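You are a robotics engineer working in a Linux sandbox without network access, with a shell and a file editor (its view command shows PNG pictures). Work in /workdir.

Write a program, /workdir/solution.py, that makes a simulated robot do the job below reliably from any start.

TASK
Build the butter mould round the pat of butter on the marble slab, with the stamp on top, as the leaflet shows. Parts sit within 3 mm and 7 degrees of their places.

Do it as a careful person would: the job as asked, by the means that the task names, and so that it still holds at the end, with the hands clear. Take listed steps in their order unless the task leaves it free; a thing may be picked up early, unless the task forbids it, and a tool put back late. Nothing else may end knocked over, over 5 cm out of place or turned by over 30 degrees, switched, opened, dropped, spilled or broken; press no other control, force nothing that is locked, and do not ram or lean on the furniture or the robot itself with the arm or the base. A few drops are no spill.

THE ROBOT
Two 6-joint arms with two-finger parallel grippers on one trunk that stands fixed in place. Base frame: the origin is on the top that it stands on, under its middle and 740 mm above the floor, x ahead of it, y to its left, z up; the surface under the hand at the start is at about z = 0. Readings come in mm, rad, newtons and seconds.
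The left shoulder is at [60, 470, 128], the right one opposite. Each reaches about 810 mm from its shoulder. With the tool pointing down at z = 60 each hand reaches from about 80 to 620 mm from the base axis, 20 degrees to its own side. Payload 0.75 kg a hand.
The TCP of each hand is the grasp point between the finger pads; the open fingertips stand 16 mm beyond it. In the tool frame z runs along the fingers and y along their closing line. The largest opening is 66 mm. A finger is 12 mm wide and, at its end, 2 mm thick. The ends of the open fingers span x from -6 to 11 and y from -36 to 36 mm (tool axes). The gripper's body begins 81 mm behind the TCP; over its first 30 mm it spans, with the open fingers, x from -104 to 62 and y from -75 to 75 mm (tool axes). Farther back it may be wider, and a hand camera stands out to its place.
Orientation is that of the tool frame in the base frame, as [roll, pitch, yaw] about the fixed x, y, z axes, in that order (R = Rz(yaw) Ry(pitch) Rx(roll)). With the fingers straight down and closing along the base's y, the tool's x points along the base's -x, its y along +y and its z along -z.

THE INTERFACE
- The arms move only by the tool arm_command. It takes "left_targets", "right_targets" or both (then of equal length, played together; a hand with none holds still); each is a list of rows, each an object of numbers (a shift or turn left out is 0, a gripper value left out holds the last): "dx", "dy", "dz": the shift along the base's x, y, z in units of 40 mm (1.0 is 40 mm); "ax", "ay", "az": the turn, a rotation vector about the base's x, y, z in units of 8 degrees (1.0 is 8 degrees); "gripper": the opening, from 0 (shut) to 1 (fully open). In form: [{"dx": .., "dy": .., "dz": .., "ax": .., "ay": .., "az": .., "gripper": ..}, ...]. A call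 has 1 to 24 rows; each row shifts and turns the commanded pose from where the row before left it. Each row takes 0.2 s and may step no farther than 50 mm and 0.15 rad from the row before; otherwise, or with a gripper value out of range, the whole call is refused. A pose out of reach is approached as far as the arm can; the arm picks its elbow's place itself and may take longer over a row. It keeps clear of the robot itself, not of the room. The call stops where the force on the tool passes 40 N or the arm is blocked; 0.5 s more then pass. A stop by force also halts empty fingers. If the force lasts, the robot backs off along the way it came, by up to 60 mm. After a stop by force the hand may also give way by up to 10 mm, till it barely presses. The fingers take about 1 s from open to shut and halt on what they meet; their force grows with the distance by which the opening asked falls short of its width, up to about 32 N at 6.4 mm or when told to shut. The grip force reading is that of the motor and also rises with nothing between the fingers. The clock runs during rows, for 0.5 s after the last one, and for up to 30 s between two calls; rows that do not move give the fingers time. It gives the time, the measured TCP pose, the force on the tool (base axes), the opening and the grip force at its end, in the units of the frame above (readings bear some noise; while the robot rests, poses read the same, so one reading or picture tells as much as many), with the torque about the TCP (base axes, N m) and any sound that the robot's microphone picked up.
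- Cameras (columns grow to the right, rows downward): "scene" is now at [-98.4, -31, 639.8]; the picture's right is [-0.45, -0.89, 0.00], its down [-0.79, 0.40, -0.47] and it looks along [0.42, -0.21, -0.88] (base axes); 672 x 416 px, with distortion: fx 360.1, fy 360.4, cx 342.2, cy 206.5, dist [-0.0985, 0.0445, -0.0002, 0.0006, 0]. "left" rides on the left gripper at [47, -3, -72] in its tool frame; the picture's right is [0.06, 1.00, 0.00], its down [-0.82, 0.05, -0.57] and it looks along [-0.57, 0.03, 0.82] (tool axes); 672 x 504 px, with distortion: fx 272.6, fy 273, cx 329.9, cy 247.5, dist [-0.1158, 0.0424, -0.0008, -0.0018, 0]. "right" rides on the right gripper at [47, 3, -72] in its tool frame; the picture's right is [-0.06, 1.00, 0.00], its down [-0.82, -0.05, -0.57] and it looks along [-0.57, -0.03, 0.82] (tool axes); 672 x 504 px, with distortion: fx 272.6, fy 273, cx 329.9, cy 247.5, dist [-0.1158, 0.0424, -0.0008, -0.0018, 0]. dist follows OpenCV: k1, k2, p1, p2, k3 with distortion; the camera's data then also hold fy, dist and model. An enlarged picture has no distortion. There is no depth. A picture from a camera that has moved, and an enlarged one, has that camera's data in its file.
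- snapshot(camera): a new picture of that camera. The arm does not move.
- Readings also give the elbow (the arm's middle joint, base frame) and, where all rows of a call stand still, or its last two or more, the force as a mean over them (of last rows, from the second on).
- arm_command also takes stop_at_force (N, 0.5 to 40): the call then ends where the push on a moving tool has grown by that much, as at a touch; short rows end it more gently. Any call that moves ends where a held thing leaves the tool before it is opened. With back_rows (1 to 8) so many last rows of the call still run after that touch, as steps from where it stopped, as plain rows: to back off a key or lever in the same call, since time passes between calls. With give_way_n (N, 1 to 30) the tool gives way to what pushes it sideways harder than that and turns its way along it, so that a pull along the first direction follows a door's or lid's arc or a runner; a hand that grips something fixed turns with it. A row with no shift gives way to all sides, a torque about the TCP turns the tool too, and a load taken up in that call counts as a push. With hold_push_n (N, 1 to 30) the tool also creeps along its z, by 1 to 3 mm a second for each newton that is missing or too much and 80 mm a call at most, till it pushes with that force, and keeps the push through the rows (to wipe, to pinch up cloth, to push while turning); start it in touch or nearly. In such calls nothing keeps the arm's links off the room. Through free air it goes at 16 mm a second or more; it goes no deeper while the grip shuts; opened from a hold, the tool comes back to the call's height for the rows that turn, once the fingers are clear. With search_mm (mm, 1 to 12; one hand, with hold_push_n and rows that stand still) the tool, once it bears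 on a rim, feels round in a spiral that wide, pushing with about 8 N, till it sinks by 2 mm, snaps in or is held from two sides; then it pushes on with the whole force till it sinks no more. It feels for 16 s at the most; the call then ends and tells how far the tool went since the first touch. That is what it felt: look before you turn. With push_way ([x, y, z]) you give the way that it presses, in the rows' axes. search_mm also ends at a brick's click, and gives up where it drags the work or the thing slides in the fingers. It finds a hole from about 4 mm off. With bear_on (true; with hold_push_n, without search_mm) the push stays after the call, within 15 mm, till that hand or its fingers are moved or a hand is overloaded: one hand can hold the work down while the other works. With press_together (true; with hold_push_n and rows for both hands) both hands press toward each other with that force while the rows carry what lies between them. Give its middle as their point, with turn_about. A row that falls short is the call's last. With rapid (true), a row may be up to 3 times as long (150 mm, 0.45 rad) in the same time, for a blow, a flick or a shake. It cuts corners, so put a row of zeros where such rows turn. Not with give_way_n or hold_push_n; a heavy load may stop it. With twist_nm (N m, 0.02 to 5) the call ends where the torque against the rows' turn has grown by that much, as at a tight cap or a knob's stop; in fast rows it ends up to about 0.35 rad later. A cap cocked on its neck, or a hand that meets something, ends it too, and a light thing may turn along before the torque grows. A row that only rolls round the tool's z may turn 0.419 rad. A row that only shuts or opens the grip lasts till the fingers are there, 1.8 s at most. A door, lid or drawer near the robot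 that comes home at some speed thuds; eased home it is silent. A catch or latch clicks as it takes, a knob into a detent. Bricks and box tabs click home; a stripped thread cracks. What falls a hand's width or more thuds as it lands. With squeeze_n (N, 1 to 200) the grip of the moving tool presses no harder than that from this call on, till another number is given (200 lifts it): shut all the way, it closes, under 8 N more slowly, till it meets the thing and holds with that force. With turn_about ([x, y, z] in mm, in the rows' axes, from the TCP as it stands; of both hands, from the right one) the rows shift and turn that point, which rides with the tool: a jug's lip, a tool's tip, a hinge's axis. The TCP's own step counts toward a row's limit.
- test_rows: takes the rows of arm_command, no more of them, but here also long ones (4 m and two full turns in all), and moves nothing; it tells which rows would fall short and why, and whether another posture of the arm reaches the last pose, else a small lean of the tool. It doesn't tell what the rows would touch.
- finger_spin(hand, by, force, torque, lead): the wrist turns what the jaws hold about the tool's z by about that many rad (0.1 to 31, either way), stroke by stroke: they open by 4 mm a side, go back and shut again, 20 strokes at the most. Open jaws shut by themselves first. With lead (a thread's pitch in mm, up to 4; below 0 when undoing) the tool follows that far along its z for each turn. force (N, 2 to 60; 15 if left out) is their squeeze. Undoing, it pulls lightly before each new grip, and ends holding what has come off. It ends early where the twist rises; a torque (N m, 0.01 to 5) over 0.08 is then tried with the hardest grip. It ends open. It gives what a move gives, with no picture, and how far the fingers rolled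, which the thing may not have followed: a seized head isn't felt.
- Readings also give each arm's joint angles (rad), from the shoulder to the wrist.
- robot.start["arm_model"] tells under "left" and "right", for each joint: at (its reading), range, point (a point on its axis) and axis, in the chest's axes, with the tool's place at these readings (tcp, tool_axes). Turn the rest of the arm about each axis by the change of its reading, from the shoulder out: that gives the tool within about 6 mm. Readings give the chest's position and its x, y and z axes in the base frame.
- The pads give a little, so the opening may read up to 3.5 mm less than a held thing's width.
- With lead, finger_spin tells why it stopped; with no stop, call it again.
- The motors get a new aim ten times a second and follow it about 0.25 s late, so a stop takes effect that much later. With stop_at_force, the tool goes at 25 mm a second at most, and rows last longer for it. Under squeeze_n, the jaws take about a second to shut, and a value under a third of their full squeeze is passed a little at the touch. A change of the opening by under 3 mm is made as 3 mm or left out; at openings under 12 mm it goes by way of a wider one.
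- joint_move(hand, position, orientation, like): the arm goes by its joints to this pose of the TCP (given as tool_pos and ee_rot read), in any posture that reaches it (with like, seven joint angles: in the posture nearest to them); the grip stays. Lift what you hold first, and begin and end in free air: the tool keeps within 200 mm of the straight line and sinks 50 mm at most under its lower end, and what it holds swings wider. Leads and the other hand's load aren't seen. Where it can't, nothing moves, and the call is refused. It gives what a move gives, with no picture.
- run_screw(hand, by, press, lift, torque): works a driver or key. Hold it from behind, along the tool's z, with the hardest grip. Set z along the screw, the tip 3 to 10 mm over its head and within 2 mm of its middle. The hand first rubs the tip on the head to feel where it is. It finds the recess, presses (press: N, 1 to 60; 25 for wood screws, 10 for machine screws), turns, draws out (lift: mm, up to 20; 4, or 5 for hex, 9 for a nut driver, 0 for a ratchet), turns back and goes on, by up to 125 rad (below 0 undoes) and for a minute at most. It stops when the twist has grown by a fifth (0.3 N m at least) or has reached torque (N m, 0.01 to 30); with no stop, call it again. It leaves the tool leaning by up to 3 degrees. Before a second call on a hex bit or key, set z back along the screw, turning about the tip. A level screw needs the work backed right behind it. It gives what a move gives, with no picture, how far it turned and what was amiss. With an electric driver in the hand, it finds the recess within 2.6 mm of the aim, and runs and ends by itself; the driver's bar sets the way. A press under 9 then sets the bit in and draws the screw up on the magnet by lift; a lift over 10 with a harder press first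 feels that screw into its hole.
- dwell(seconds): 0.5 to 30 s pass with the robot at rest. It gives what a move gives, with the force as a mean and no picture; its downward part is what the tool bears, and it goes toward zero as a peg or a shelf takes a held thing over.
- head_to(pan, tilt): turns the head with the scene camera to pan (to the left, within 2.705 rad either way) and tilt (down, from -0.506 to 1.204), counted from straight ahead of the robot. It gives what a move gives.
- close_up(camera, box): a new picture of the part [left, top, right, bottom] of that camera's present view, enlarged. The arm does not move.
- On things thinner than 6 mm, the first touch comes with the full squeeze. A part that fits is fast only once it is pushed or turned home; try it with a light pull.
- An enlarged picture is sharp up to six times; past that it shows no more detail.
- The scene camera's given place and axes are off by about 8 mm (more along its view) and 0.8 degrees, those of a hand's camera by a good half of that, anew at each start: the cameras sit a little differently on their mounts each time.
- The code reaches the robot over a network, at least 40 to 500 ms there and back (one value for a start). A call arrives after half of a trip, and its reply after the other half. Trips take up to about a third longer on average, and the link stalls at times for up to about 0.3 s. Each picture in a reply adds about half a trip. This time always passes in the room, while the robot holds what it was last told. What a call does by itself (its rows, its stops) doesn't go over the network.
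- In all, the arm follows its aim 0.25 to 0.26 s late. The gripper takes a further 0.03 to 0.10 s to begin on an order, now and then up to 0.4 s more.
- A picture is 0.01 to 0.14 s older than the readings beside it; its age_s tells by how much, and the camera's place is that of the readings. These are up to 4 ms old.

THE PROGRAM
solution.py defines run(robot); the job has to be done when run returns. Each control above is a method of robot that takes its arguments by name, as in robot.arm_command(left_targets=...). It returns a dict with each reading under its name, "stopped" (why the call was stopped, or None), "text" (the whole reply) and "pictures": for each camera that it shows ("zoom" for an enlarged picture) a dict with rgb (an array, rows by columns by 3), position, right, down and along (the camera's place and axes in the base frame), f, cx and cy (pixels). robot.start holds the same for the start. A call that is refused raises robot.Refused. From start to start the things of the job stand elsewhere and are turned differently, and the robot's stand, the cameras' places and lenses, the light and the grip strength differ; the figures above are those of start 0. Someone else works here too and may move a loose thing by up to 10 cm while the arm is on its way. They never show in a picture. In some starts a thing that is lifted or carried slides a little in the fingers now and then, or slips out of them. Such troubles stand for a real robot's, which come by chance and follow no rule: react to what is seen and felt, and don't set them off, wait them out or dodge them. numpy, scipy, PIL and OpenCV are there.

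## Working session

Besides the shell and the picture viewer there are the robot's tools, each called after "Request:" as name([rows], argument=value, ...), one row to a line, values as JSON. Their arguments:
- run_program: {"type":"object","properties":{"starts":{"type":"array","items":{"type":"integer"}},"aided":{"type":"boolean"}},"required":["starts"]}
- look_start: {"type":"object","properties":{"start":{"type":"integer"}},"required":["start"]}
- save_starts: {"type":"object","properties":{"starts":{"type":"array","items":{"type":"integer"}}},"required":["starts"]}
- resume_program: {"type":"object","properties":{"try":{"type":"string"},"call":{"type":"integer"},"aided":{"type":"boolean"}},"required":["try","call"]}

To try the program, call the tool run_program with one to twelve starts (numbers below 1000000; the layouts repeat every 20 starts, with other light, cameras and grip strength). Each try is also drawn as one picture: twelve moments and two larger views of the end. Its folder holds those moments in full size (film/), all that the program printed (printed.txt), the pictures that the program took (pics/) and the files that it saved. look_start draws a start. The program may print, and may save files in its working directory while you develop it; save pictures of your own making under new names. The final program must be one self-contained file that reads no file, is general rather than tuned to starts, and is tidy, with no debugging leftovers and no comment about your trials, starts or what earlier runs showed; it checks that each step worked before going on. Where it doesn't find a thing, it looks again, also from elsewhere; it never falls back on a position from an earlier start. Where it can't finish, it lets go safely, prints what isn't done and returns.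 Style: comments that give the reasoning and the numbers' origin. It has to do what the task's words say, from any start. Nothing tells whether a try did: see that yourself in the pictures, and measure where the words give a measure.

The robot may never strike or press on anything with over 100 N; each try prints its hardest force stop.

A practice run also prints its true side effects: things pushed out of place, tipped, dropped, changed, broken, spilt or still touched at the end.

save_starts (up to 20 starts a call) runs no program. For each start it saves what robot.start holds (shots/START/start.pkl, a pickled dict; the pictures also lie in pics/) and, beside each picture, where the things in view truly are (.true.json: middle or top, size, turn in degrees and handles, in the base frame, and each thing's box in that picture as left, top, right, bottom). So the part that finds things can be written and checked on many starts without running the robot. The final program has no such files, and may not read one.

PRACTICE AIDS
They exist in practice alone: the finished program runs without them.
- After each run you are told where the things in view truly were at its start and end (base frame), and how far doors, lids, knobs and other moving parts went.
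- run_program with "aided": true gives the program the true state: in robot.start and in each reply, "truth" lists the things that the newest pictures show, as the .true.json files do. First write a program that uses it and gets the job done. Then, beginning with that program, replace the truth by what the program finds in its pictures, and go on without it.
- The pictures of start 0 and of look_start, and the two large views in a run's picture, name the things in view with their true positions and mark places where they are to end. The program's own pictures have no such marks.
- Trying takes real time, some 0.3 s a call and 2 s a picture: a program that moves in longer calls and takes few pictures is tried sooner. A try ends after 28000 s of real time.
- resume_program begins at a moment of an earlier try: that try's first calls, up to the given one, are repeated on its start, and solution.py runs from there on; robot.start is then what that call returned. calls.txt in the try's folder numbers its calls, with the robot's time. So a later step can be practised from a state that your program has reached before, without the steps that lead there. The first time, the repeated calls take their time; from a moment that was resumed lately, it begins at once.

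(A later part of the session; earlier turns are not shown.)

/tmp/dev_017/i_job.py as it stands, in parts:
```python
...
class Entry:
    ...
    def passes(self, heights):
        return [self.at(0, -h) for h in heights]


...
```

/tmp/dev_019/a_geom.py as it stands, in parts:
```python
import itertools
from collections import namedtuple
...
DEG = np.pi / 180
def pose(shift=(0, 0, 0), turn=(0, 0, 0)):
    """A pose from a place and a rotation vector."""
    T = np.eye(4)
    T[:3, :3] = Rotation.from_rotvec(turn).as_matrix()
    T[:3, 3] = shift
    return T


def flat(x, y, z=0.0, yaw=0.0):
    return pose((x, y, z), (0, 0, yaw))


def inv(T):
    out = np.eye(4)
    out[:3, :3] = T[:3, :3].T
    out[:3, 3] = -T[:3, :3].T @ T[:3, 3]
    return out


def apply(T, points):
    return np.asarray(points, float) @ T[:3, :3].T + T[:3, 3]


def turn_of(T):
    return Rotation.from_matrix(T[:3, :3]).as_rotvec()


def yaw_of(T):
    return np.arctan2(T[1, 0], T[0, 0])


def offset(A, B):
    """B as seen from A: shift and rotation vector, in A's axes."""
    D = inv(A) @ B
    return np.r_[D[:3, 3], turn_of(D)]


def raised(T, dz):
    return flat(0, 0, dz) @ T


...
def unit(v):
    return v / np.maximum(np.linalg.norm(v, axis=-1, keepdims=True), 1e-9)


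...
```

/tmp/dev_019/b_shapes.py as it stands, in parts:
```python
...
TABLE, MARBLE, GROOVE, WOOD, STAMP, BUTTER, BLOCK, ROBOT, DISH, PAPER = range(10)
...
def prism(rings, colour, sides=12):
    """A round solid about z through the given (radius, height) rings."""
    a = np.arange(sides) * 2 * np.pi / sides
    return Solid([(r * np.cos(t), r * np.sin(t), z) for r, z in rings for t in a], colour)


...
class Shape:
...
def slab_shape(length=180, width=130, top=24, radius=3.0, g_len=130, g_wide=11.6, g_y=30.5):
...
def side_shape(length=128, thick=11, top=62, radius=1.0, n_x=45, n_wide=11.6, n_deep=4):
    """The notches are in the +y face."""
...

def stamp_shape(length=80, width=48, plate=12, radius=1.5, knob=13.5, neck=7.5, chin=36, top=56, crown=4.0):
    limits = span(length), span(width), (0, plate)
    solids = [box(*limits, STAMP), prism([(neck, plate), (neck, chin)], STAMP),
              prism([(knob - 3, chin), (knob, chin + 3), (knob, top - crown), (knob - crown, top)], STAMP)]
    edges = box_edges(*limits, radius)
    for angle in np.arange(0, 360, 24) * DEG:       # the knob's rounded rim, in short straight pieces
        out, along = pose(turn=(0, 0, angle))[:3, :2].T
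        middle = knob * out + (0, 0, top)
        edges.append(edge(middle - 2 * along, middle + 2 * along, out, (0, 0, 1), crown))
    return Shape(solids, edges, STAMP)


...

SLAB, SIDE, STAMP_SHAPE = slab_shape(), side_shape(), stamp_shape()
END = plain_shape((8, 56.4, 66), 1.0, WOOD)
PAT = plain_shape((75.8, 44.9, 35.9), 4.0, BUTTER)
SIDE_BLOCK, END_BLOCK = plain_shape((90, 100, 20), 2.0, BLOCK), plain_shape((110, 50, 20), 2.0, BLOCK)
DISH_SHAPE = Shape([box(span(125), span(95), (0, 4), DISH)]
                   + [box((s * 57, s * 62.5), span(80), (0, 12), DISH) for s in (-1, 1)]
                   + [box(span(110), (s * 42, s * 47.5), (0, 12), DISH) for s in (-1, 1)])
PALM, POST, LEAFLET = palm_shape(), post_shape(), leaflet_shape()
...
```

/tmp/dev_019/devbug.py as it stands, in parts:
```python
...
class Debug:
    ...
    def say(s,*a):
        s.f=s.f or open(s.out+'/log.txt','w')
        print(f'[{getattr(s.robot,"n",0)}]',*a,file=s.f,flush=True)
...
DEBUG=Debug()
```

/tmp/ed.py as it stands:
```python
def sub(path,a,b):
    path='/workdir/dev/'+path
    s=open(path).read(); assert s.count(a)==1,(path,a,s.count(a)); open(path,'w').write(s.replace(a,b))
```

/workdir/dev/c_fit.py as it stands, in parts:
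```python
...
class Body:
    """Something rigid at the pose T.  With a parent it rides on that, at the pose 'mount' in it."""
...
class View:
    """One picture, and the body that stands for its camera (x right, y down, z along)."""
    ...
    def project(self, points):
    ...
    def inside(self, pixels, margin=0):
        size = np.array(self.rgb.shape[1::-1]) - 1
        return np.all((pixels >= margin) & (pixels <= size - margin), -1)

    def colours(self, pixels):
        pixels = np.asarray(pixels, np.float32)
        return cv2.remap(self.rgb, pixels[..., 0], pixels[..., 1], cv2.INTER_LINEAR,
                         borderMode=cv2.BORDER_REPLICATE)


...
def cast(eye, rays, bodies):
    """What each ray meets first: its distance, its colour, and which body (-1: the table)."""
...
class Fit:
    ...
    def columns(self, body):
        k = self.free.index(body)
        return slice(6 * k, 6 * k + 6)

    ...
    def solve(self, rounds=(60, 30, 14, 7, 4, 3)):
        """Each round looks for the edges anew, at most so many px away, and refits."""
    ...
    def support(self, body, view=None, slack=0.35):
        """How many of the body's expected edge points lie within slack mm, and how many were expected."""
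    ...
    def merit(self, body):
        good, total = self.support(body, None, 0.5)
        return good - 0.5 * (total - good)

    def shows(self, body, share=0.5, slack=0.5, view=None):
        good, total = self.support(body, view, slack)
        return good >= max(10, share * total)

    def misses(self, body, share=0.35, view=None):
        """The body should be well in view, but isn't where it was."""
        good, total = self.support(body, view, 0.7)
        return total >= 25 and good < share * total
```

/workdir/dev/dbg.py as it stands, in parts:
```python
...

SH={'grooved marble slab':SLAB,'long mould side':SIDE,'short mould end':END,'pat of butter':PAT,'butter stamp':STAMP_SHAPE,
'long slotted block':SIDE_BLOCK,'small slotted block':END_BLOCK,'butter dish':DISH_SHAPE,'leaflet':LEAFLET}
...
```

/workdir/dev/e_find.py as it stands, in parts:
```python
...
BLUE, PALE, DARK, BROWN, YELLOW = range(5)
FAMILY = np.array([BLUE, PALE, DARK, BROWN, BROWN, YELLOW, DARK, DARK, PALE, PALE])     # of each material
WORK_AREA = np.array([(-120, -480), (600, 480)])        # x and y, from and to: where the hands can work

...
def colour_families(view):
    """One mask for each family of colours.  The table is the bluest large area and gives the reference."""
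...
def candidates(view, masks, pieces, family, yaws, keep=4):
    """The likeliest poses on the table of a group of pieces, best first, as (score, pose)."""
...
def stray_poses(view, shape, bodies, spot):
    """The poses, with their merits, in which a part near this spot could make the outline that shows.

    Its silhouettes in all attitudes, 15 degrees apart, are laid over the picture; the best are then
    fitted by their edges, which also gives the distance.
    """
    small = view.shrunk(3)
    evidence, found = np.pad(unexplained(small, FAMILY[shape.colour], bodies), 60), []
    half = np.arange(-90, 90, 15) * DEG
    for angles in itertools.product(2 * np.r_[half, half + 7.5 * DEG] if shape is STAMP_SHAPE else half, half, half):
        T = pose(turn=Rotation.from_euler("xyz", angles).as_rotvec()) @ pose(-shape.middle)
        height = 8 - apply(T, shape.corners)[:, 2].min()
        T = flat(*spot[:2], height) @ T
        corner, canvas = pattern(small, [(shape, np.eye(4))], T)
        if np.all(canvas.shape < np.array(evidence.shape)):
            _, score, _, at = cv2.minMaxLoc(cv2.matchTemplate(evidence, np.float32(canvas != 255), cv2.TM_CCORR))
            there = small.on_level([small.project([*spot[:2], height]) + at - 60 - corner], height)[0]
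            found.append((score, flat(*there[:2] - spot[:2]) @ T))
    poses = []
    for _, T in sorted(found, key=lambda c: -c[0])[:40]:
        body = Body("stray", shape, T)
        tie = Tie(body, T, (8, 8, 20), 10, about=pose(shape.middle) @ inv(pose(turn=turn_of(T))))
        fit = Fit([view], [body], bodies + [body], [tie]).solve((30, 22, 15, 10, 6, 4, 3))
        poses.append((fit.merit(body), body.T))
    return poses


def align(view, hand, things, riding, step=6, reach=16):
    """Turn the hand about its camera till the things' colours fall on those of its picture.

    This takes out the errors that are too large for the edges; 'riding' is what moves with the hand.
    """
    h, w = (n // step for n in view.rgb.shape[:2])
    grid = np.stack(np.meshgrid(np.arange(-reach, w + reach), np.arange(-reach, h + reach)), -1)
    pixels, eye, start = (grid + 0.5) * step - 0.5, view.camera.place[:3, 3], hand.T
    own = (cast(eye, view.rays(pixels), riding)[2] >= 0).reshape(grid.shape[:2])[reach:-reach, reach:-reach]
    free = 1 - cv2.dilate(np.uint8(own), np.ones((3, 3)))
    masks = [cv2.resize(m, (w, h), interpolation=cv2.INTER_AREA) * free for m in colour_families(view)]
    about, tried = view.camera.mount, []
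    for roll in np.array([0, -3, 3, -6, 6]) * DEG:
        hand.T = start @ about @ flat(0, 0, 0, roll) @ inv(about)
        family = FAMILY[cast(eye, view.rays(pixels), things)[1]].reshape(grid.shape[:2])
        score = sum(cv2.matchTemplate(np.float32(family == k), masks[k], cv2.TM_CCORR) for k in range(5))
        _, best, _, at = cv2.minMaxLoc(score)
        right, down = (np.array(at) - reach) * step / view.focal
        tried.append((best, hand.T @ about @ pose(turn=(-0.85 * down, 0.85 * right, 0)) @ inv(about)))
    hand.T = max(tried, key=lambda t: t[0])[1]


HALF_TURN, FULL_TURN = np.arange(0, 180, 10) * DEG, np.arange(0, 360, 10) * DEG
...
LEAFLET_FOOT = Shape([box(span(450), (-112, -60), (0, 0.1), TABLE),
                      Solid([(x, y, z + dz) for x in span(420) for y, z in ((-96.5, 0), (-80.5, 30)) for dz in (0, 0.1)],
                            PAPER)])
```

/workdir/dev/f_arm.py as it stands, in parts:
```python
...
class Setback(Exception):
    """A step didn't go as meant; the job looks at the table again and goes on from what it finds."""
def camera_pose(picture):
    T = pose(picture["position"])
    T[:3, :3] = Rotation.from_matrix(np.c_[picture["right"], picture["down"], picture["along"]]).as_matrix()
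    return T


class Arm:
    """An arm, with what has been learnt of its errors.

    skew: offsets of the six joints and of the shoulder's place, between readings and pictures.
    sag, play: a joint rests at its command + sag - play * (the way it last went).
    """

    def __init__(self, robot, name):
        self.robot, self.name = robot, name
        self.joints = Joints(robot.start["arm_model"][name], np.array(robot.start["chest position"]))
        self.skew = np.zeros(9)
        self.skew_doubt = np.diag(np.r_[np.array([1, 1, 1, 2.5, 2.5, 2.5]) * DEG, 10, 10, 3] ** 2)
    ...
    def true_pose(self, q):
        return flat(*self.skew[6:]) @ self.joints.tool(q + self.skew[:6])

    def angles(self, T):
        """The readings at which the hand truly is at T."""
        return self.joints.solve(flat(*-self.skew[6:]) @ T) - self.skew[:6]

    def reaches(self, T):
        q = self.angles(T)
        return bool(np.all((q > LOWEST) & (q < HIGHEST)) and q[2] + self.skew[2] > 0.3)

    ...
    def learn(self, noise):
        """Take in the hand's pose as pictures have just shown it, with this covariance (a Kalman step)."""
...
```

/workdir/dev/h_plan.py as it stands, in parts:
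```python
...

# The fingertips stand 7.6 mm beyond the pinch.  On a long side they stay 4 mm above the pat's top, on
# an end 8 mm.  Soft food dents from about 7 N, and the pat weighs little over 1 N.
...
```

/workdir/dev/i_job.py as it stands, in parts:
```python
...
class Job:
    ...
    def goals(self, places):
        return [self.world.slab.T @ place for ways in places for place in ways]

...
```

View /tmp/v.jpg

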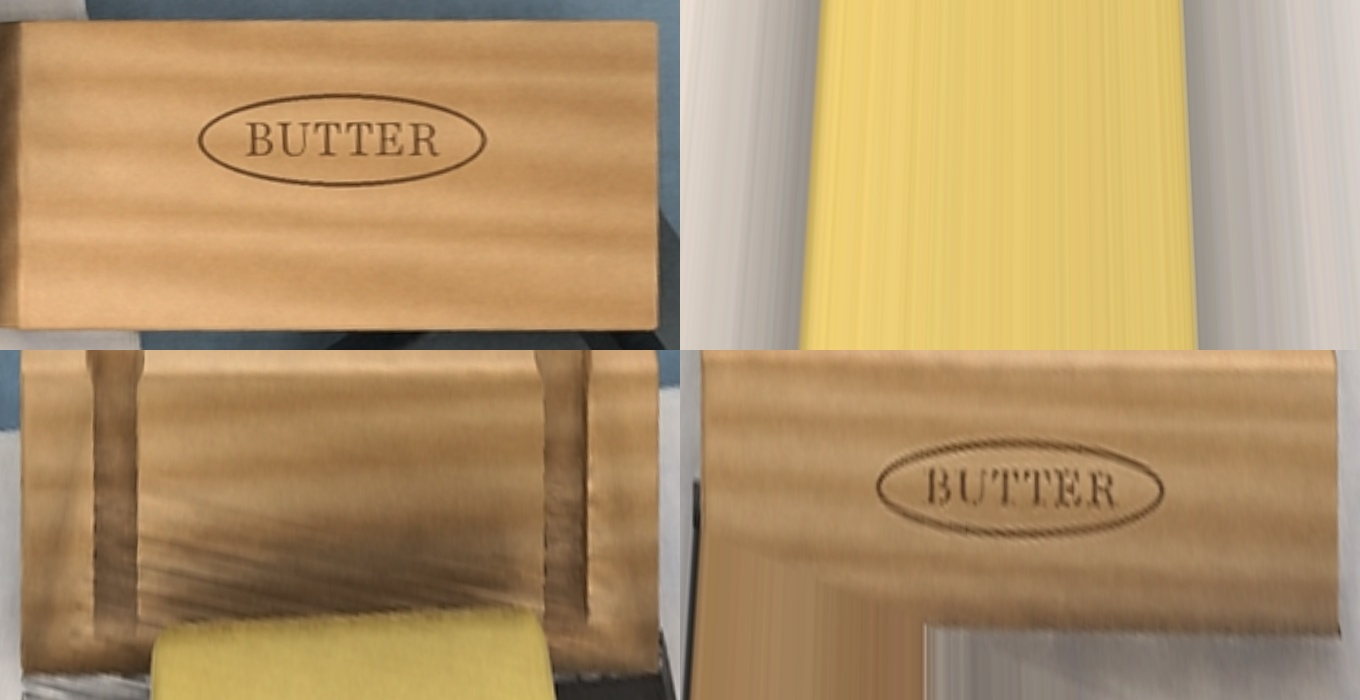

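```bash
cd /tmp && cat > /tmp/e5.py <<'EOF'
from ed import sub
sub('b_shapes.py','''def stamp_shape(''','''def side_marks():
    """What tells a long side's faces, top and foot apart: rows of a point, the way across the mark, its face.

    The oval of the brand sits above the middle, and the notches run from the top to 10 mm short of the foot.
    """
    marks = [(28.7 * np.cos(a), -5.5, 38 + 9.1 * np.sin(a), np.cos(a) / 3, 0, np.sin(a), 0, -1, 0)
             for a in np.arange(0, 360, 10) * DEG]
    for x, wall in itertools.product((-45, 45), (-1, 1)):
        marks += [(x + 4.5 * wall, 5.5, z, 1, 0, 0, 0, 1, 0) for z in (14, 22, 30, 38, 46, 54, 56, 58, 60)]
        marks += [(x + 5.8 * wall, y, 62, 1, 0, 0, 0, 0, 1) for y in (2.6, 3.2, 3.8, 4.4)]
    return np.array(marks)


def stamp_shape(''')
sub('b_shapes.py','''SLAB, SIDE, STAMP_SHAPE = slab_shape(), side_shape(), stamp_shape()
''','''SLAB, SIDE, SIDE_MARKS, STAMP_SHAPE = slab_shape(), side_shape(), side_marks(), stamp_shape()
''')
sub('e_find.py','''def align(view,''','''def half_turns(shape):
    """The four poses in which a box has the same outline."""
    return [pose(shape.middle, np.pi * axis) @ pose(-shape.middle) for axis in np.vstack([np.zeros(3), np.eye(3)])]


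def marks_shown(view, T, bodies):
    """How much the view speaks for a long side's marks being where they would be with the side at T."""
    points, eye = apply(T, SIDE_MARKS[:, :3]), view.camera.place[:3, 3]
    across, face = unit(SIDE_MARKS[:, 3:6]) @ T[:3, :3].T, SIDE_MARKS[:, 6:] @ T[:3, :3].T
    rays = unit(points - eye)
    px = view.project(points[:, None] + np.arange(-2.4, 2.5, 0.4)[:, None] * across[:, None])
    open_to_view = (np.sum(rays * face, 1) < -0.2) & view.inside(px, 2).all(1)
    open_to_view &= cast(eye, rays, bodies)[0] > np.linalg.norm(points - eye, axis=1) - 3
    light = np.log(view.colours(px)[..., 0] + 6)
    step = np.abs(light[:, 2:] - light[:, :-2]).max(1)      # the wood's grain alone makes less than 0.06
    return float(np.sum(open_to_view * (np.minimum(step, 0.18) - 0.07)))


def align(view,''')
EOF
python /tmp/e5.py
cat > /workdir/dev/g_world.py <<'EOF'
from f_arm import *
from devbug import DEBUG
# ======================================================================
# The table and what is on it
# ======================================================================
HERE = np.eye(4)
FLIP = flat(0, 0, 0, np.pi)
PINCH = flat(3, 0, 8)       # the middle of the pads' last 15 mm, in the tool's frame
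# How far a thing may have gone since it was last seen: mm along, and degrees about, x, y and z.
ON_TABLE = (1.5, 1.5, 0.04), (0.03, 0.03, 1.0)
IN_SLOT = (0.6, 0.6, 0.3), (0.7, 0.7, 0.5)
SEATED = (1.0, 1.0, 0.4), (1.2, 1.2, 0.7)
LOOSE = (2.0, 2.0, 2.0), (2.5, 2.5, 2.5)
HELD = (1.0, 0.4, 1.0), (0.7, 2.0, 0.7)         # in the tool's axes: it swivels about the closing line


class Thing(Body):
    """A thing of the job.  It stands on, or is held by, the body 'on' (None: the table)."""

    def __init__(self, name, shape, on=None, T=None, leeway=ON_TABLE):
        super().__init__(name, shape, T)
        self.put(on, leeway)
        self.haunts = []        # where to look for it first if it gets lost, as (on, leeway, seat)

    @property
    def held(self):
        return self.leeway is HELD

    @property
    def seat(self):
        """Its pose on what it stands on."""
        return self.T if self.on is None else inv(self.on.T) @ self.T

    @property
    def middle(self):
        return apply(self.T, self.shape.middle)

    def put(self, on, leeway, rest=None):
        """'rest' is a seat near which it must stay; that keeps the fit of a half-hidden part from drifting."""
        self.on, self.leeway, self.rest = on, leeway, rest

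    def tie(self, slack=1.0):
        about = inv(self.T) @ self.on.T @ PINCH if self.held else inv(pose(turn=turn_of(self.T)))
        return Tie(self, self.seat if self.rest is None else self.rest, *(slack * np.array(self.leeway)), self.on, about)


def resting(body, shift, turn):
    return Tie(body, body.T, (shift, shift, 0.04), (0.03, 0.03, turn))


class World:
    def __init__(self, robot):
        self.robot = robot
        self.arms = [Arm(robot, name) for name in ("left", "right")]
        self.head, self.head_given = Body("head camera"), HERE
        self.overview = self.gaze = None
        self.post, self.leaflet = Body("mast", POST), Body("leaflet", LEAFLET)
        self.slab, self.stamp = Thing("slab", SLAB), Thing("stamp", STAMP_SHAPE)
        # The pat lies 4 mm up in its dish, and the boards stand 8 mm up in the slots of their blocks.
        self.pat = Thing("pat of butter", PAT, T=flat(0, 0, 4))
        self.dish = Thing("dish", DISH_SHAPE, self.pat)
        blocks = Thing("long block", SIDE_BLOCK), Thing("small block", END_BLOCK)
        self.sides = [Thing("long side", SIDE, blocks[0], flat(0, y, 8), IN_SLOT) for y in (-28, 28)]
        self.ends = [Thing("short end", END, blocks[1], flat(x, 0, 8), IN_SLOT) for x in (-27, 27)]
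        self.parts = [*self.sides, *self.ends, self.pat, self.stamp]
        self.things = [self.slab, *blocks, *self.parts, self.dish]
        self.lost = set(self.things) | {self.leaflet}
        self.surveyed = False

    @property
    def known(self):
        return [b for b in self.things if b not in self.lost]

    @property
    def missing(self):
        return [b for b in [self.slab] + self.parts if b in self.lost]

    @property
    def fixtures(self):
        return [b for b in (self.post, self.leaflet) if b not in self.lost]

    @property
    def bodies(self):
        return self.known + self.fixtures + [b for arm in self.arms for b in arm.bodies]

    def besides(self, thing):
        """All that stands on the table, but for this thing."""
        return [b for b in self.known + self.fixtures if b is not thing]

    def group(self, thing):
        return [thing] + [b for b in self.things if b.on is thing]

    def over_slab(self, thing):
        """Some of the thing is over the area that the mould takes up, or within 5 mm of it."""
        points = apply(inv(self.slab.T) @ thing.T, thing.shape.wire)
        return thing not in self.lost and bool(np.all(np.abs(points[:, :2]) < (70, 41), 1).any())

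    # ---------------------------------------------------------------- pictures
    def aim_head(self, pan, tilt=1.08):
        """Turn the head; by default it looks down at the middle of the hands' reach."""
        if (pan, tilt) != self.gaze:
            self.robot.head_to(pan=pan, tilt=tilt)
            self.robot.dwell(seconds=0.5)
        picture = self.robot.snapshot(camera="scene")["pictures"]["scene"]
        if (pan, tilt) != self.gaze:
            error, self.head_given = inv(self.head_given) @ self.head.T, camera_pose(picture)
            self.head.T = self.head_given @ error
        self.gaze, self.overview = (pan, tilt), View(picture, self.head)

    def close_up(self, things, margin=10):
        """An enlarged picture of these things from the head."""
        px = self.overview.project(np.vstack([apply(b.place, b.shape.corners) for b in things]))
        size = np.array(self.overview.rgb.shape[1::-1], float)
        zoom = np.clip(np.min(size / (np.ptp(px, axis=0) + 2 * margin)), 1.2, 6)
        corner = np.clip((px.min(0) + px.max(0) - size / zoom) / 2, 0, size - size / zoom)
        reply = self.robot.close_up(camera="scene", box=[int(v) for v in np.r_[corner, corner + size / zoom]])
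        return View(reply["pictures"]["zoom"], self.head)

    def hand_view(self, arm):
        return View(self.robot.snapshot(camera=arm.name)["pictures"][arm.name], arm.camera)

    def locate_camera(self, arm):
        """Find how a hand's camera sits on its mount from the open fingers in its picture."""
        view = self.hand_view(arm)
        view.camera = loose = Body("camera", T=arm.camera.place)
        fit = Fit([view], arm.fingers, arm.fingers, [Tie(loose, loose.T, (3, 3, 6), 0.4)])
        fit.solve((50, 35, 20, 12, 7, 4, 3))
        if all(fit.shows(finger) for finger in arm.fingers):
            arm.camera.mount, arm.located = inv(arm.hand.T) @ loose.T, True

    def fit_hand(self, arm, views, near, slack):
        """Fit the hand and the things near it to the pictures; with more slack the edges are sought farther off."""
        load, gone = arm.load, np.linalg.norm(arm.q - arm.last_seen)
        # A load that has been carried some way may have slid in the fingers.
        ties = [arm.tie(slack)] + [b.tie(slack * (2 if b is load and gone > 0.08 else 1)) for b in self.known]
        if slack > 1 or gone > 0.3 or not arm.seen:
            riding = arm.bodies[:3] + [load] * (load is not None)
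            grip = inv(arm.hand.T) @ riding[-1].place
            align(views[0], arm.hand, self.besides(load), riding)
            if load is not None:
                load.T = arm.hand.T @ grip
        return Fit(views, near, self.bodies, ties).solve((30, 18, 10, 6, 4, 3) if slack == 1 else (60, 40, 25, 15, 8, 5, 3))

    def near(self, arm, focus):
        return [b for b in self.known if b in focus or np.linalg.norm((b.T - arm.hand.T)[:2, 3]) < 260]

    def look(self, arm, focus):
        """Measure the hand and the things round it in one fit to the hand's and the head's pictures.

        The things in 'focus' have to show, and no neighbour may have gone.
        """
        views, near = [self.hand_view(arm), self.close_up(focus)], self.near(arm, focus)
        before = [(b, b.T) for b in self.known + [arm.hand]]
        for slack in (1, 3):
            fit = self.fit_hand(arm, views, near, slack)
            good, total = sum((np.array(fit.support(b, views[0], 0.6)) for b in near if b is not arm.load), np.zeros(2))
            absent = [b for b in near if fit.misses(b, 0.5 if b in focus else 0.35, views[0] if b is arm.load else None)]
            DEBUG.look(self, arm, fit, views, near, absent)
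            if (good >= 0.45 * total or total < 20) and not absent:
                return arm.learn(fit.doubt[fit.columns(arm.hand), fit.columns(arm.hand)])
            for body, T in before:
                body.T = T
        raise Setback("not seen where expected: " + (", ".join(b.name for b in absent) or "the hand"))

    # ---------------------------------------------------------------- finding
    def free_masks(self):
        """The colour masks of the overview, with the known things blotted out."""
        blot = np.ones(self.overview.rgb.shape[:2], np.uint8)
        for body in self.known:
            for solid in body.shape.solids:
                if FAMILY[solid.colour] in (BROWN, YELLOW):
                    px = self.overview.project(apply(body.T, solid.corners))
                    cv2.fillConvexPoly(blot, cv2.convexHull(np.round(px).astype(np.int32)), 0)
        return [m * blot for m in colour_families(self.overview)]

    def behind_leaflet(self, T):
        x, y, _ = apply(inv(self.leaflet.T), T[:3, 3])
        return self.leaflet not in self.lost and y > -96 and abs(x) < 210 + 0.3 * (y + 96)

    def find(self, group):
        """Look for a thing on the table, with all that stands on it; the best matches are checked in close-ups."""
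        origin = flat(*group[0].T[:2, 3], 0, yaw_of(group[0].T))
        pieces = [(b.shape, inv(origin) @ b.T) for b in group if b is not self.dish]
        family = FAMILY[pieces[0 if group[0] is self.slab else -1][0].colour]
        others = [b for b in self.bodies if b not in group]
        carrier = Body("group")
        riders = [Body(b.name, b.shape, parent=carrier, mount=inv(origin) @ b.T) for b in group]
        telling = [r for r in riders if r.shape.colour not in (BLOCK, ROBOT)] or riders
        head, first = self.head.T, len(self.known) == 0
        yaws = FULL_TURN if self.surveyed else HALF_TURN
        for score, T in candidates(self.overview, self.free_masks(), pieces, family, yaws, 5):
            if score < 0.45 or self.behind_leaflet(T):
                continue
            view = None
            for twist in (0, -18, 18):      # a small, round thing's yaw is unsure in the overview
                carrier.T = T @ flat(0, 0, 0, twist * DEG)
                view = view or self.close_up(riders)
                # The first thing found also shows, by its size, how far off the camera is.
                ties = [resting(carrier, 6, 8)] + [Tie(self.head, head, (4, 4, 16), 0.4)] * first
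                fit = Fit([view], riders, riders + others, ties).solve((45, 30, 20, 14, 9, 6, 4))
                DEBUG.fit(fit)
                if fit.shows(telling[0], 0.6, 1.0) and not any(fit.misses(r, 0.55) for r in telling):
                    places = [rider.place for rider in riders]
                    for body, place in zip(group, places):
                        body.T = place
                    self.lost -= set(group)
                    return view
                self.head.T = head
        return None

    def find_at_haunts(self, thing):
        last_seen = thing.T
        for on, leeway, seat in thing.haunts:
            if on not in self.lost:
                thing.put(on, leeway)
                thing.T = seat if on is None else on.T @ seat
                view = self.close_up([thing], 20)
                fit = Fit([view], [thing], self.bodies + [thing], [thing.tie(3)]).solve((30, 20, 12, 7, 4, 3))
                DEBUG.fit(fit)
                taken = any(b.shape is thing.shape and np.linalg.norm(b.middle - thing.middle) < 8 for b in self.known)
                if fit.shows(thing, 0.7) and not taken:
                    self.lost.discard(thing)
                    return self.turn_right(thing, [view], 2 if leeway is not LOOSE else 4)
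        thing.put(None, LOOSE)
        thing.T = last_seen

    def recognise(self, thing, arm, view, spot):
        """Fit a lost part near a spot, in any attitude, to a picture from the head and one from the hand above it."""
        views = [self.hand_view(arm), view]
        guesses, last_seen = [], thing.T
        for source in views:
            for _, T in sorted(stray_poses(source, thing.shape, self.bodies, spot), key=lambda p: -p[0])[:15]:
                corners = [np.sort(apply(P, thing.shape.corners), 0) for P in [T] + guesses]
                if all(np.abs(corners[0] - other).max() > 6 for other in corners[1:]):
                    guesses.append(T)
        self.lost.discard(thing)
        bodies, tried = self.known + [arm.hand], []
        before = [b.T for b in bodies]
        for thing.T in guesses:
            fit = self.fit_hand(arm, views, self.near(arm, [thing]), 3)
            DEBUG.look(self, arm, fit, views, fit.targets, [])
            DEBUG.say("guess", thing.middle, fit.merit(thing))
            in_table = apply(thing.T, thing.shape.corners)[:, 2].min() < -3
            if fit.shows(thing, 0.6, view=views[0]) and not fit.misses(thing, 0.5, view) and not in_table:
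                tried.append((sum(fit.merit(b) for b in fit.targets), [b.T for b in bodies], fit))
            for body, T in zip(bodies, before):
                body.T = T
        if not tried:
            self.lost.add(thing)
            return False
        _, poses, fit = max(tried, key=lambda t: t[0])
        for body, T in zip(bodies, poses):
            body.T = T
        arm.learn(fit.doubt[fit.columns(arm.hand), fit.columns(arm.hand)])
        self.turn_right(thing, views, 4)
        thing.put(self.slab if self.over_slab(thing) else None, LOOSE)
        if thing is self.pat and self.dish.on is thing:
            self.follow_dish(last_seen)
        return True

    def follow_dish(self, last_seen):
        """A pat that was moved and is still at its old height has gone with its dish; else the dish has stayed."""
        if abs(self.pat.T[2, 3] - last_seen[2, 3]) < 2:
            self.dish.T = flat(*self.pat.T[:2, 3], 0, yaw_of(self.pat.T))
        else:
            self.dish.put(None, ON_TABLE)
        self.lost.discard(self.dish)

    def turn_right(self, thing, views, ways):
        """Of the poses that give the same outline, take the true one; with two 'ways' the thing is upright.

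        A long side shows it by its marks.  The other boxes are alike all round: their top is taken to be
        what looks upward, or else toward the robot, from where the hands come.
        """
        poses = [thing.T @ turn for turn in half_turns(thing.shape)][::3 if ways == 2 else 1]
        if thing.shape is SIDE:
            scores = [sum(marks_shown(view, T, self.bodies) for view in views) for T in poses]
            DEBUG.say("marks", np.array(scores))
            thing.T = poses[np.argmax(scores)]
        elif thing.shape is not STAMP_SHAPE and ways == 4:
            thing.T = max(poses, key=lambda T: T[2, 2] - 0.3 * T[0, 2])

    def find_leaflet(self):
        facing, foot = np.arange(-126, -53, 6) * DEG, flat(0, 96)
        for score, T in candidates(self.overview, self.free_masks(), [(LEAFLET_FOOT, foot)], PALE, facing, 2):
            card = Body("leaflet", LEAFLET, T @ foot)
            fit = Fit([self.overview], [card], [card] + self.known, [resting(card, 15, 4)])
            if score > 0.6 and fit.solve((20, 12, 7, 4)).shows(card, 0.4):
                self.leaflet.T = card.T
                self.lost.discard(self.leaflet)
                return

    def check(self, base):
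        """See that a thing, and what stands on it, are still where they were; gives the picture."""
        group = [b for b in self.group(base) if b not in self.lost]
        view = self.close_up(group)
        fit = Fit([view], group, self.bodies, [b.tie(2) for b in group])
        before = [b.T for b in group]
        DEBUG.fit(fit.solve((20, 12, 7, 4, 3)))
        gone = group if fit.misses(base) else list(filter(fit.misses, group))
        for thing, T in zip(group, before):
            if thing in gone:
                thing.T = T
                self.lost.add(thing)
        for thing in gone:
            thing.haunts = [(thing.on, thing.leeway, thing.seat)] + thing.haunts[:2]
        return view

    def survey(self):
        """Check what is known, and look for what is lost where it would stand of itself."""
        bases = [b for b in self.things if b.on is None]
        views = [self.check(base) for base in bases if base not in self.lost and len(base.shape.edges)]
        for base in bases:
            if base in self.lost and not (self.surveyed and base in self.parts):
                group = [b for b in self.group(base) if b in self.lost]
                views.append(self.find(group) or (self.find([base]) if self.surveyed and len(group) > 1 else None))
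            if base is self.slab and self.leaflet in self.lost:
                self.find_leaflet()
        views = [v for v in views if v is not None]
        if not self.surveyed and views:
            # The things' known sizes, and that they all stand on one table, correct the camera's pose.
            ties = [Tie(self.head, self.head_given, (7, 7, 14), 0.8)]
            ties += [resting(b, 20, 2) if b.on is None else b.tie() for b in self.known]
            DEBUG.fit(Fit(views, self.known, self.bodies, ties).solve((10, 7, 5, 4, 3)))
            self.find_leaflet()
            self.surveyed = not self.missing
        for side in self.sides:
            if side.leeway is IN_SLOT and side not in self.lost:
                self.turn_right(side, views, 2)
EOF
```

```text
(no output)
```

```bash
cd /tmp && cat > /tmp/e6.py <<'EOF'
from ed import sub
sub('g_world.py','''                    places = [rider.place for rider in riders]
                    for body, place in zip(group, places):
                        body.T = place
''','''                    for body, rider in zip(group, riders):
                        body.T = rider.place
''')
sub('g_world.py','''    def recognise(self, thing, arm, view, spot):
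        """Fit a lost part near a spot, in any attitude, to a picture from the head and one from the hand above it."""
        views = [self.hand_view(arm), view]
        guesses, last_seen = [], thing.T
        for source in views:
            for _, T in sorted(stray_poses(source, thing.shape, self.bodies, spot), key=lambda p: -p[0])[:15]:
                corners = [np.sort(apply(P, thing.shape.corners), 0) for P in [T] + guesses]
                if all(np.abs(corners[0] - other).max() > 6 for other in corners[1:]):
                    guesses.append(T)
        self.lost.discard(thing)
        bodies, tried = self.known + [arm.hand], []
        before = [b.T for b in bodies]
        for thing.T in guesses:
            fit''','''    def recognise(self, thing, arm, spot):
        """Fit a lost part near a spot, in any attitude, to the pictures from the head and from the hand above it."""
        views = [self.hand_view(arm), self.close_up([Body("spot", thing.shape, flat(*spot[:2]))], 25)]
        guesses = [T for view in views for T in stray_poses(view, thing.shape, self.bodies, spot)]
        self.lost.discard(thing)
        bodies, tried, last_seen = self.known + [arm.hand], [], thing.T
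        before = [b.T for b in bodies]
        for guess in guesses:
            thing.T = guess
            fit''')
sub('g_world.py','''not fit.misses(thing, 0.5, view) and''','''not fit.misses(thing, 0.5, views[1]) and''')
sub('g_world.py','''        group = [b for b in self.group(base) if b not in self.lost]
        view = self.close_up(group)''','''        group = [b for b in self.group(base) if b not in self.lost and b is not self.dish]
        view = self.close_up(group)''')
sub('g_world.py','''if base not in self.lost and len(base.shape.edges)]''','''if base not in self.lost and base is not self.dish]''')
sub('g_world.py','''            if base in self.lost and not (self.surveyed and base in self.parts):''','''            if base in self.lost and base is not self.dish and not (self.surveyed and base in self.parts):''')
sub('e_find.py','''    """The poses, with their merits, in which a part near this spot could make the outline that shows.
''','''    """Up to four unlike poses in which a part near this spot could make the outline that shows.
''')
sub('e_find.py','''    poses = []
    for _, T in''','''    poses, best = [], []
    for _, T in''')
sub('e_find.py','''    return poses


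def half_turns''','''    for merit, T in sorted(poses, key=lambda p: -p[0]):
        outlines = [np.sort(apply(P, shape.solids[0].corners), 0) for P in [T] + best]
        if merit > 0 and all(np.abs(outlines[0] - other).max() > 6 for other in outlines[1:]):
            best.append(T)
    return best[:4]


def half_turns''')
EOF
python /tmp/e6.py
cat > /workdir/dev/h_plan.py <<'EOF'
from g_world import *
# ======================================================================
# Planning: grips, clearances and ways
# ======================================================================


def gap(a, b, enough=40.0):
    """About how far apart two bodies are (never overrated by much); at most 'enough'."""
    for one, other in ((a, b), (b, a)):
        T = inv(other.place) @ one.place
        if np.linalg.norm(apply(T, one.shape.middle) - other.shape.middle) > a.shape.radius + b.shape.radius + enough:
            break
        points = apply(T, one.shape.wire)
        corners = other.shape.corners
        points = points[np.all((points > corners.min(0) - enough) & (points < corners.max(0) + enough), 1)]
        if len(points):
            heights = points @ other.shape.planes[:, :3].T + other.shape.planes[:, 3]
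            enough = min(enough, np.maximum.reduceat(heights, other.shape.firsts, axis=1).min())
    return enough


def clearance(movers, obstacles):
    """The least gap between these bodies and the obstacles or the table."""
    least = min(apply(m.place, m.shape.corners)[:, 2].min() for m in movers)
    for mover, obstacle in itertools.product(movers, obstacles):
        least = gap(mover, obstacle, min(least, 40.0))
    return least


def hand_at(T, opening):
    """The palm and the two fingers of a hand at T."""
    return [Body("palm", PALM, T)] + [Body("finger", FINGERS[s], T @ flat(0, s * opening / 2)) for s in (-1, 1)]


def backed(T, distance):
    """A hand's pose, moved as nearly upward as its fingers allow: square to their closing line."""
    return flat(*distance * unit((0, 0, 1) - T[2, 1] * T[:3, 1])) @ T


def height_over(thing, T):
    """How far a hand at T has to be backed for its fingertips to be clear of the thing between them."""
    return next((d for d in range(0, 80, 2) if min(gap(f, thing) for f in hand_at(backed(T, d), 0)[1:]) > 0), 80)


# A way to hold a kind of thing: the tool's poses in the thing's frame, the width between the fingers and
# their opening before, the squeeze (N), and a cost for being second best.
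Hold = namedtuple("Hold", "grips width opening squeeze cost", defaults=(200, 0))


def from_above(height, yaws, most_tilt=48):
    """Grips on a thing's upright axis, closing along these yaws and tilted about the closing line (degrees)."""
    return [flat(0, 0, height, yaw * DEG) @ DOWN @ pose(turn=(0, tilt * DEG, 0)) @ inv(PINCH)
            for yaw in yaws for tilt in range(-most_tilt, most_tilt + 1, 6)]


# The fingertips stand 7.6 mm beyond the pinch.  On a long side they stay 4 mm above the pat's top, on
# an end 8 mm.  Soft food dents from about 7 N, and the pat weighs little over 1 N.
HOLDS = {SIDE: Hold(from_above(58, (0, 180)), 11, 30),
         END: Hold(from_above(52, (90, 270)), 8, 28),
         PAT: Hold(from_above(19, (0, 180)), 45, 66, squeeze=4),
         STAMP_SHAPE: Hold(from_above(44, range(0, 360, 30)), 27, 52)}


def spare_holds(shape):
    """Ways to take a part that has fallen over: a box across any width that the fingers span, from all round."""
    if shape is STAMP_SHAPE:
        return [HOLDS[shape]._replace(grips=from_above(46, range(0, 360, 30), 84))]
    size, eye, holds = np.ptp(shape.corners, axis=0), np.eye(3), []
    tips = np.array([(x, 0, 15.6) for x in (-1.4, 8.3)])
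    # The fingertips stop short of the face that it lies on; by more, or off the middle, only where they must.
    for axis, short, aside in itertools.product(np.flatnonzero(size < 63), (1.2, 4.5), (0, -0.25, 0.25)):
        grips = []
        for closing, angle in itertools.product((eye[axis], -eye[axis]), np.arange(0, 360, 7.5) * DEG):
            way = np.cos(angle) * eye[axis - 1] + np.sin(angle) * eye[axis - 2]
            T = pose(shape.middle + aside * size[0] * eye[0] * (axis != 0))
            T[:3, :3] = np.c_[np.cross(closing, way), closing, way]
            T = T @ inv(PINCH)
            beyond = (apply(T, tips) - shape.middle) * np.sign(way) - (size / 2 - short)
            grips.append(T @ flat(0, 0, -np.max(np.maximum(beyond, 0) / np.maximum(np.abs(way), 0.1))))
        opening = min(size[axis] + 20, FULL_OPENING)
        holds.append(Hold(grips, size[axis], opening, HOLDS[shape].squeeze, 1 + 2 * (short > 2) + 3 * (aside != 0)))
    return holds


SPARE_HOLDS = {shape: spare_holds(shape) for shape in HOLDS}
ABOVE = 40.0        # how far a thing is lifted straight out of its place, or comes straight down into it
SPOT = Shape([prism([(65, 0), (65, 60)], ROBOT)])       # room to put any part down in
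# One move: the arm takes the thing with this grip and brings it to the goal, which is final if 'direct'.
Plan = namedtuple("Plan", "cost arm thing hold grip goal direct", defaults=(None, False))


def strain(arm, T, margin=0.0):
    """How awkward a pose is for the arm: near a joint's limit, or tilted; infinite if out of reach."""
    tilt = np.arccos(np.clip(-T[2, 2], -1, 1))
    if tilt > 62 * DEG + 4 * margin:
        return np.inf
    q = arm.angles(T)
    room = np.minimum(q - LOWEST, HIGHEST - q)
    return np.inf if room.min() < -margin else float(np.sum(np.exp(-room / 0.2)) + (tilt / (43 * DEG)) ** 2)


def crowding(world, plan, T, opening, margin=0.0):
    """The cost of the hand's nearness to other things, with its part at T; infinite if it would touch."""
    palm, *fingers = hand_at(T @ plan.grip, opening)
    others = world.besides(plan.thing)
    room = min(clearance([palm], others + [Body("part", plan.thing.shape, T)]) - 8, 4 * clearance(fingers, others) - 2)
    return np.inf if room < -margin else 2 * np.exp(-room / 6)


def takings(world, thing, holds, start):
    """The ways to take hold of a thing at 'start', as plans without a goal."""
    for arm, hold in itertools.product(world.arms, holds):
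        for grip in hold.grips:
            T = start @ grip
            cost = hold.cost + strain(arm, T) if abs(T[2, 1]) < 0.75 else np.inf
            if np.isfinite(cost) and arm.reaches(backed(T, ABOVE)):
                yield Plan(cost, arm, thing, hold, grip)


def moves(world, thing, goals, passes, start=None, spare=False):
    """The ways for either arm to take the thing to one of the goals, the easiest first.

    'passes' are the poses, in a goal's frame, that it goes through on its way in.  It is taken at
    'start'; without that, where it now is, and a thing in the hand keeps its grip.  Only its proper
    hold can bring it into the mould; a 'spare' one serves for putting it down elsewhere.
    """
    holder, proper = next((a for a in world.arms if a.load is thing and start is None), None), HOLDS[thing.shape]
    start = thing.T if start is None else start
    if holder:      # a grip comes out a few degrees off its plan, so there is a margin
        options = [Plan(0, holder, thing, holder.hold, inv(thing.T) @ holder.hand.T)] * (spare or holder.hold is proper)
    else:
        options = takings(world, thing, [proper] + SPARE_HOLDS[thing.shape] * spare, start)
    margin, queue, count = 0.07 if holder else 0, [], itertools.count()
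    # Each check only adds cost, so the slow ones are made only for what is the best so far.
    for plan in options:
        if min(-(goal @ plan.grip)[2, 2] for goal in goals[:1]) > 0.25:
            heapq.heappush(queue, (plan.cost, next(count), plan, False))
    while queue:
        cost, _, plan, checked = heapq.heappop(queue)
        if checked:
            yield plan._replace(cost=cost)
        elif plan.goal is None:
            cost += 0 if holder else crowding(world, plan, start, plan.hold.opening)
            for goal in goals if np.isfinite(cost) else []:
                more = 2 * strain(plan.arm, goal @ plan.grip, margin)
                if np.isfinite(more):
                    heapq.heappush(queue, (cost + more, next(count), plan._replace(goal=goal), False))
        elif all(np.isfinite(strain(plan.arm, P @ plan.grip, margin + 0.04)) for P in passes(plan.goal)):
            cost += crowding(world, plan, plan.goal, min(plan.hold.width + 10, FULL_OPENING), 6 * bool(holder))
            if np.isfinite(cost):
                heapq.heappush(queue, (cost, next(count), plan, True))


def plan_move(world, thing, goals, passes, start=None):
    """The easiest move to one of the goals in the mould; None if there is none."""
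    plan = next(moves(world, thing, goals, lambda goal: [goal @ P for P in passes], start), None)
    return plan and plan._replace(direct=True)


def free_spots(world, thing):
    """Places to put a part down for a while, those that both arms reach first."""
    spots = [flat(x, y) for x in range(140, 380, 40) for y in range(-200, 201, 40)]
    room = [clearance([Body("spot", SPOT, raised(T, 20))], world.besides(thing)) for T in spots]
    spots = [T for T, r in zip(spots, room) if r > min(5, max(room) - 1)]
    return sorted(spots, key=lambda T: np.hypot(T[0, 3] - 220, T[1, 3]))[:10]


def plan_relay(world, thing, goals, passes, start=None, on_end=True):
    """The first move for a thing that no arm can take to its goal in one: to a stop from which the way goes on.

    It is stood upright there.  A long part that lies flat is too long to be turned upright about its
    length, so it is first stood on end.  Without any way on, the easiest stop has to do.
    """
    shape, spots = thing.shape, free_spots(world, thing)
    if thing is world.pat and not any(map(world.over_slab, world.sides + world.ends + [world.stamp])):
        spots = [world.slab.T @ flat(x, 0, 24) for x in (0, -40, 40)]       # food belongs on the slab
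    stances, fallback = [HERE], None
    if on_end and shape in (SIDE, PAT):
        stances += [pose((0, 0, np.ptp(shape.corners[:, 0]) / 2), (0, s * np.pi / 2, 0)) @ pose(-shape.middle) for s in (-1, 1)]
    for stance in stances:
        stops = [spot @ flat(0, 0, 0, yaw) @ stance for spot in spots for yaw in np.arange(0, 360, 30) * DEG]
        tried, options = set(), []
        for first in moves(world, thing, stops, lambda stop: [raised(stop, ABOVE)], start, spare=True):
            fallback = fallback or first
            if id(first.goal) not in tried:
                tried.add(id(first.goal))
                second = plan_move(world, thing, goals, passes, first.goal)
                if second is None and stance is not HERE:
                    second = plan_relay(world, thing, goals, passes, first.goal, on_end=False)
                options += [first._replace(cost=first.cost + second.cost)] if second else []
            if len(options) >= (20 if stance is HERE else 4) or len(tried) >= (120 if stance is HERE else 16):
                break
        if options:
            return min(options, key=lambda plan: plan.cost)
        if fallback:
            return fallback._replace(cost=fallback.cost + 20)
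    return None


def route(world, arm, T, opening):
    """Joint readings by which the hand, with its load, gets to T well clear of everything."""
    other = next(a for a in world.arms if a is not arm)
    obstacles = world.besides(arm.load) + other.bodies

    def room(q):
        hand = arm.true_pose(q)
        movers = hand_at(hand, opening)
        if arm.load is not None:
            movers.append(Body("load", arm.load.shape, hand @ inv(arm.hand.T) @ arm.load.T))
        return clearance(movers, obstacles)

    def detour(q, rise, pull):
        hand = arm.true_pose(q)
        inward = unit(arm.joints.shoulder[:2] - hand[:2, 3])
        return np.clip(arm.angles(flat(*pull * inward, rise) @ hand), LOWEST, HIGHEST)

    start, end = arm.q, arm.angles(T)
    ends = [(arm.true_pose(q), room(q)) for q in (start, end)]
    best = (-np.inf, None)
    for rise, pull, lead in itertools.product((0, 30, 60, 100), (0, 40, 100), (0.12, 0)):
        stations = [detour(start + s * (end - start), rise, pull) for s in (lead, 1 - lead)] + [end]
        spare = np.inf
        for a, b in zip([start] + stations, stations):
            for q in np.linspace(a, b, int(np.abs(b - a) @ (25, 25, 20, 10, 10, 5)) + 2)[1:]:
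                # On the way the hand may be 2 cm off; near either end it is known as well as it is there.
                need = min([28] + [0.8 * r + 0.1 * np.linalg.norm(offset(E, arm.true_pose(q)) * (1, 1, 1, 100, 100, 100))
                                   for E, r in ends])
                spare = min(spare, room(q) - need)
            if spare < best[0]:
                break
        best = max(best, (spare, stations), key=lambda b: b[0])
        if spare > 0:
            break
    DEBUG.say("route", rise, pull, lead, round(best[0], 1), [round(r) for _, r in ends])
    if best[0] < -12 or ends[1][1] < 0:
        raise Setback(f"no clear way for the {arm.name} arm")
    return best[1]
EOF
sed -i 's/^import itertools$/import heapq\nimport itertools/' /workdir/dev/a_geom.py; head -5 /workdir/dev/a_geom.py
```

```text
import heapq
import itertools
from collections import namedtuple

import cv2
```

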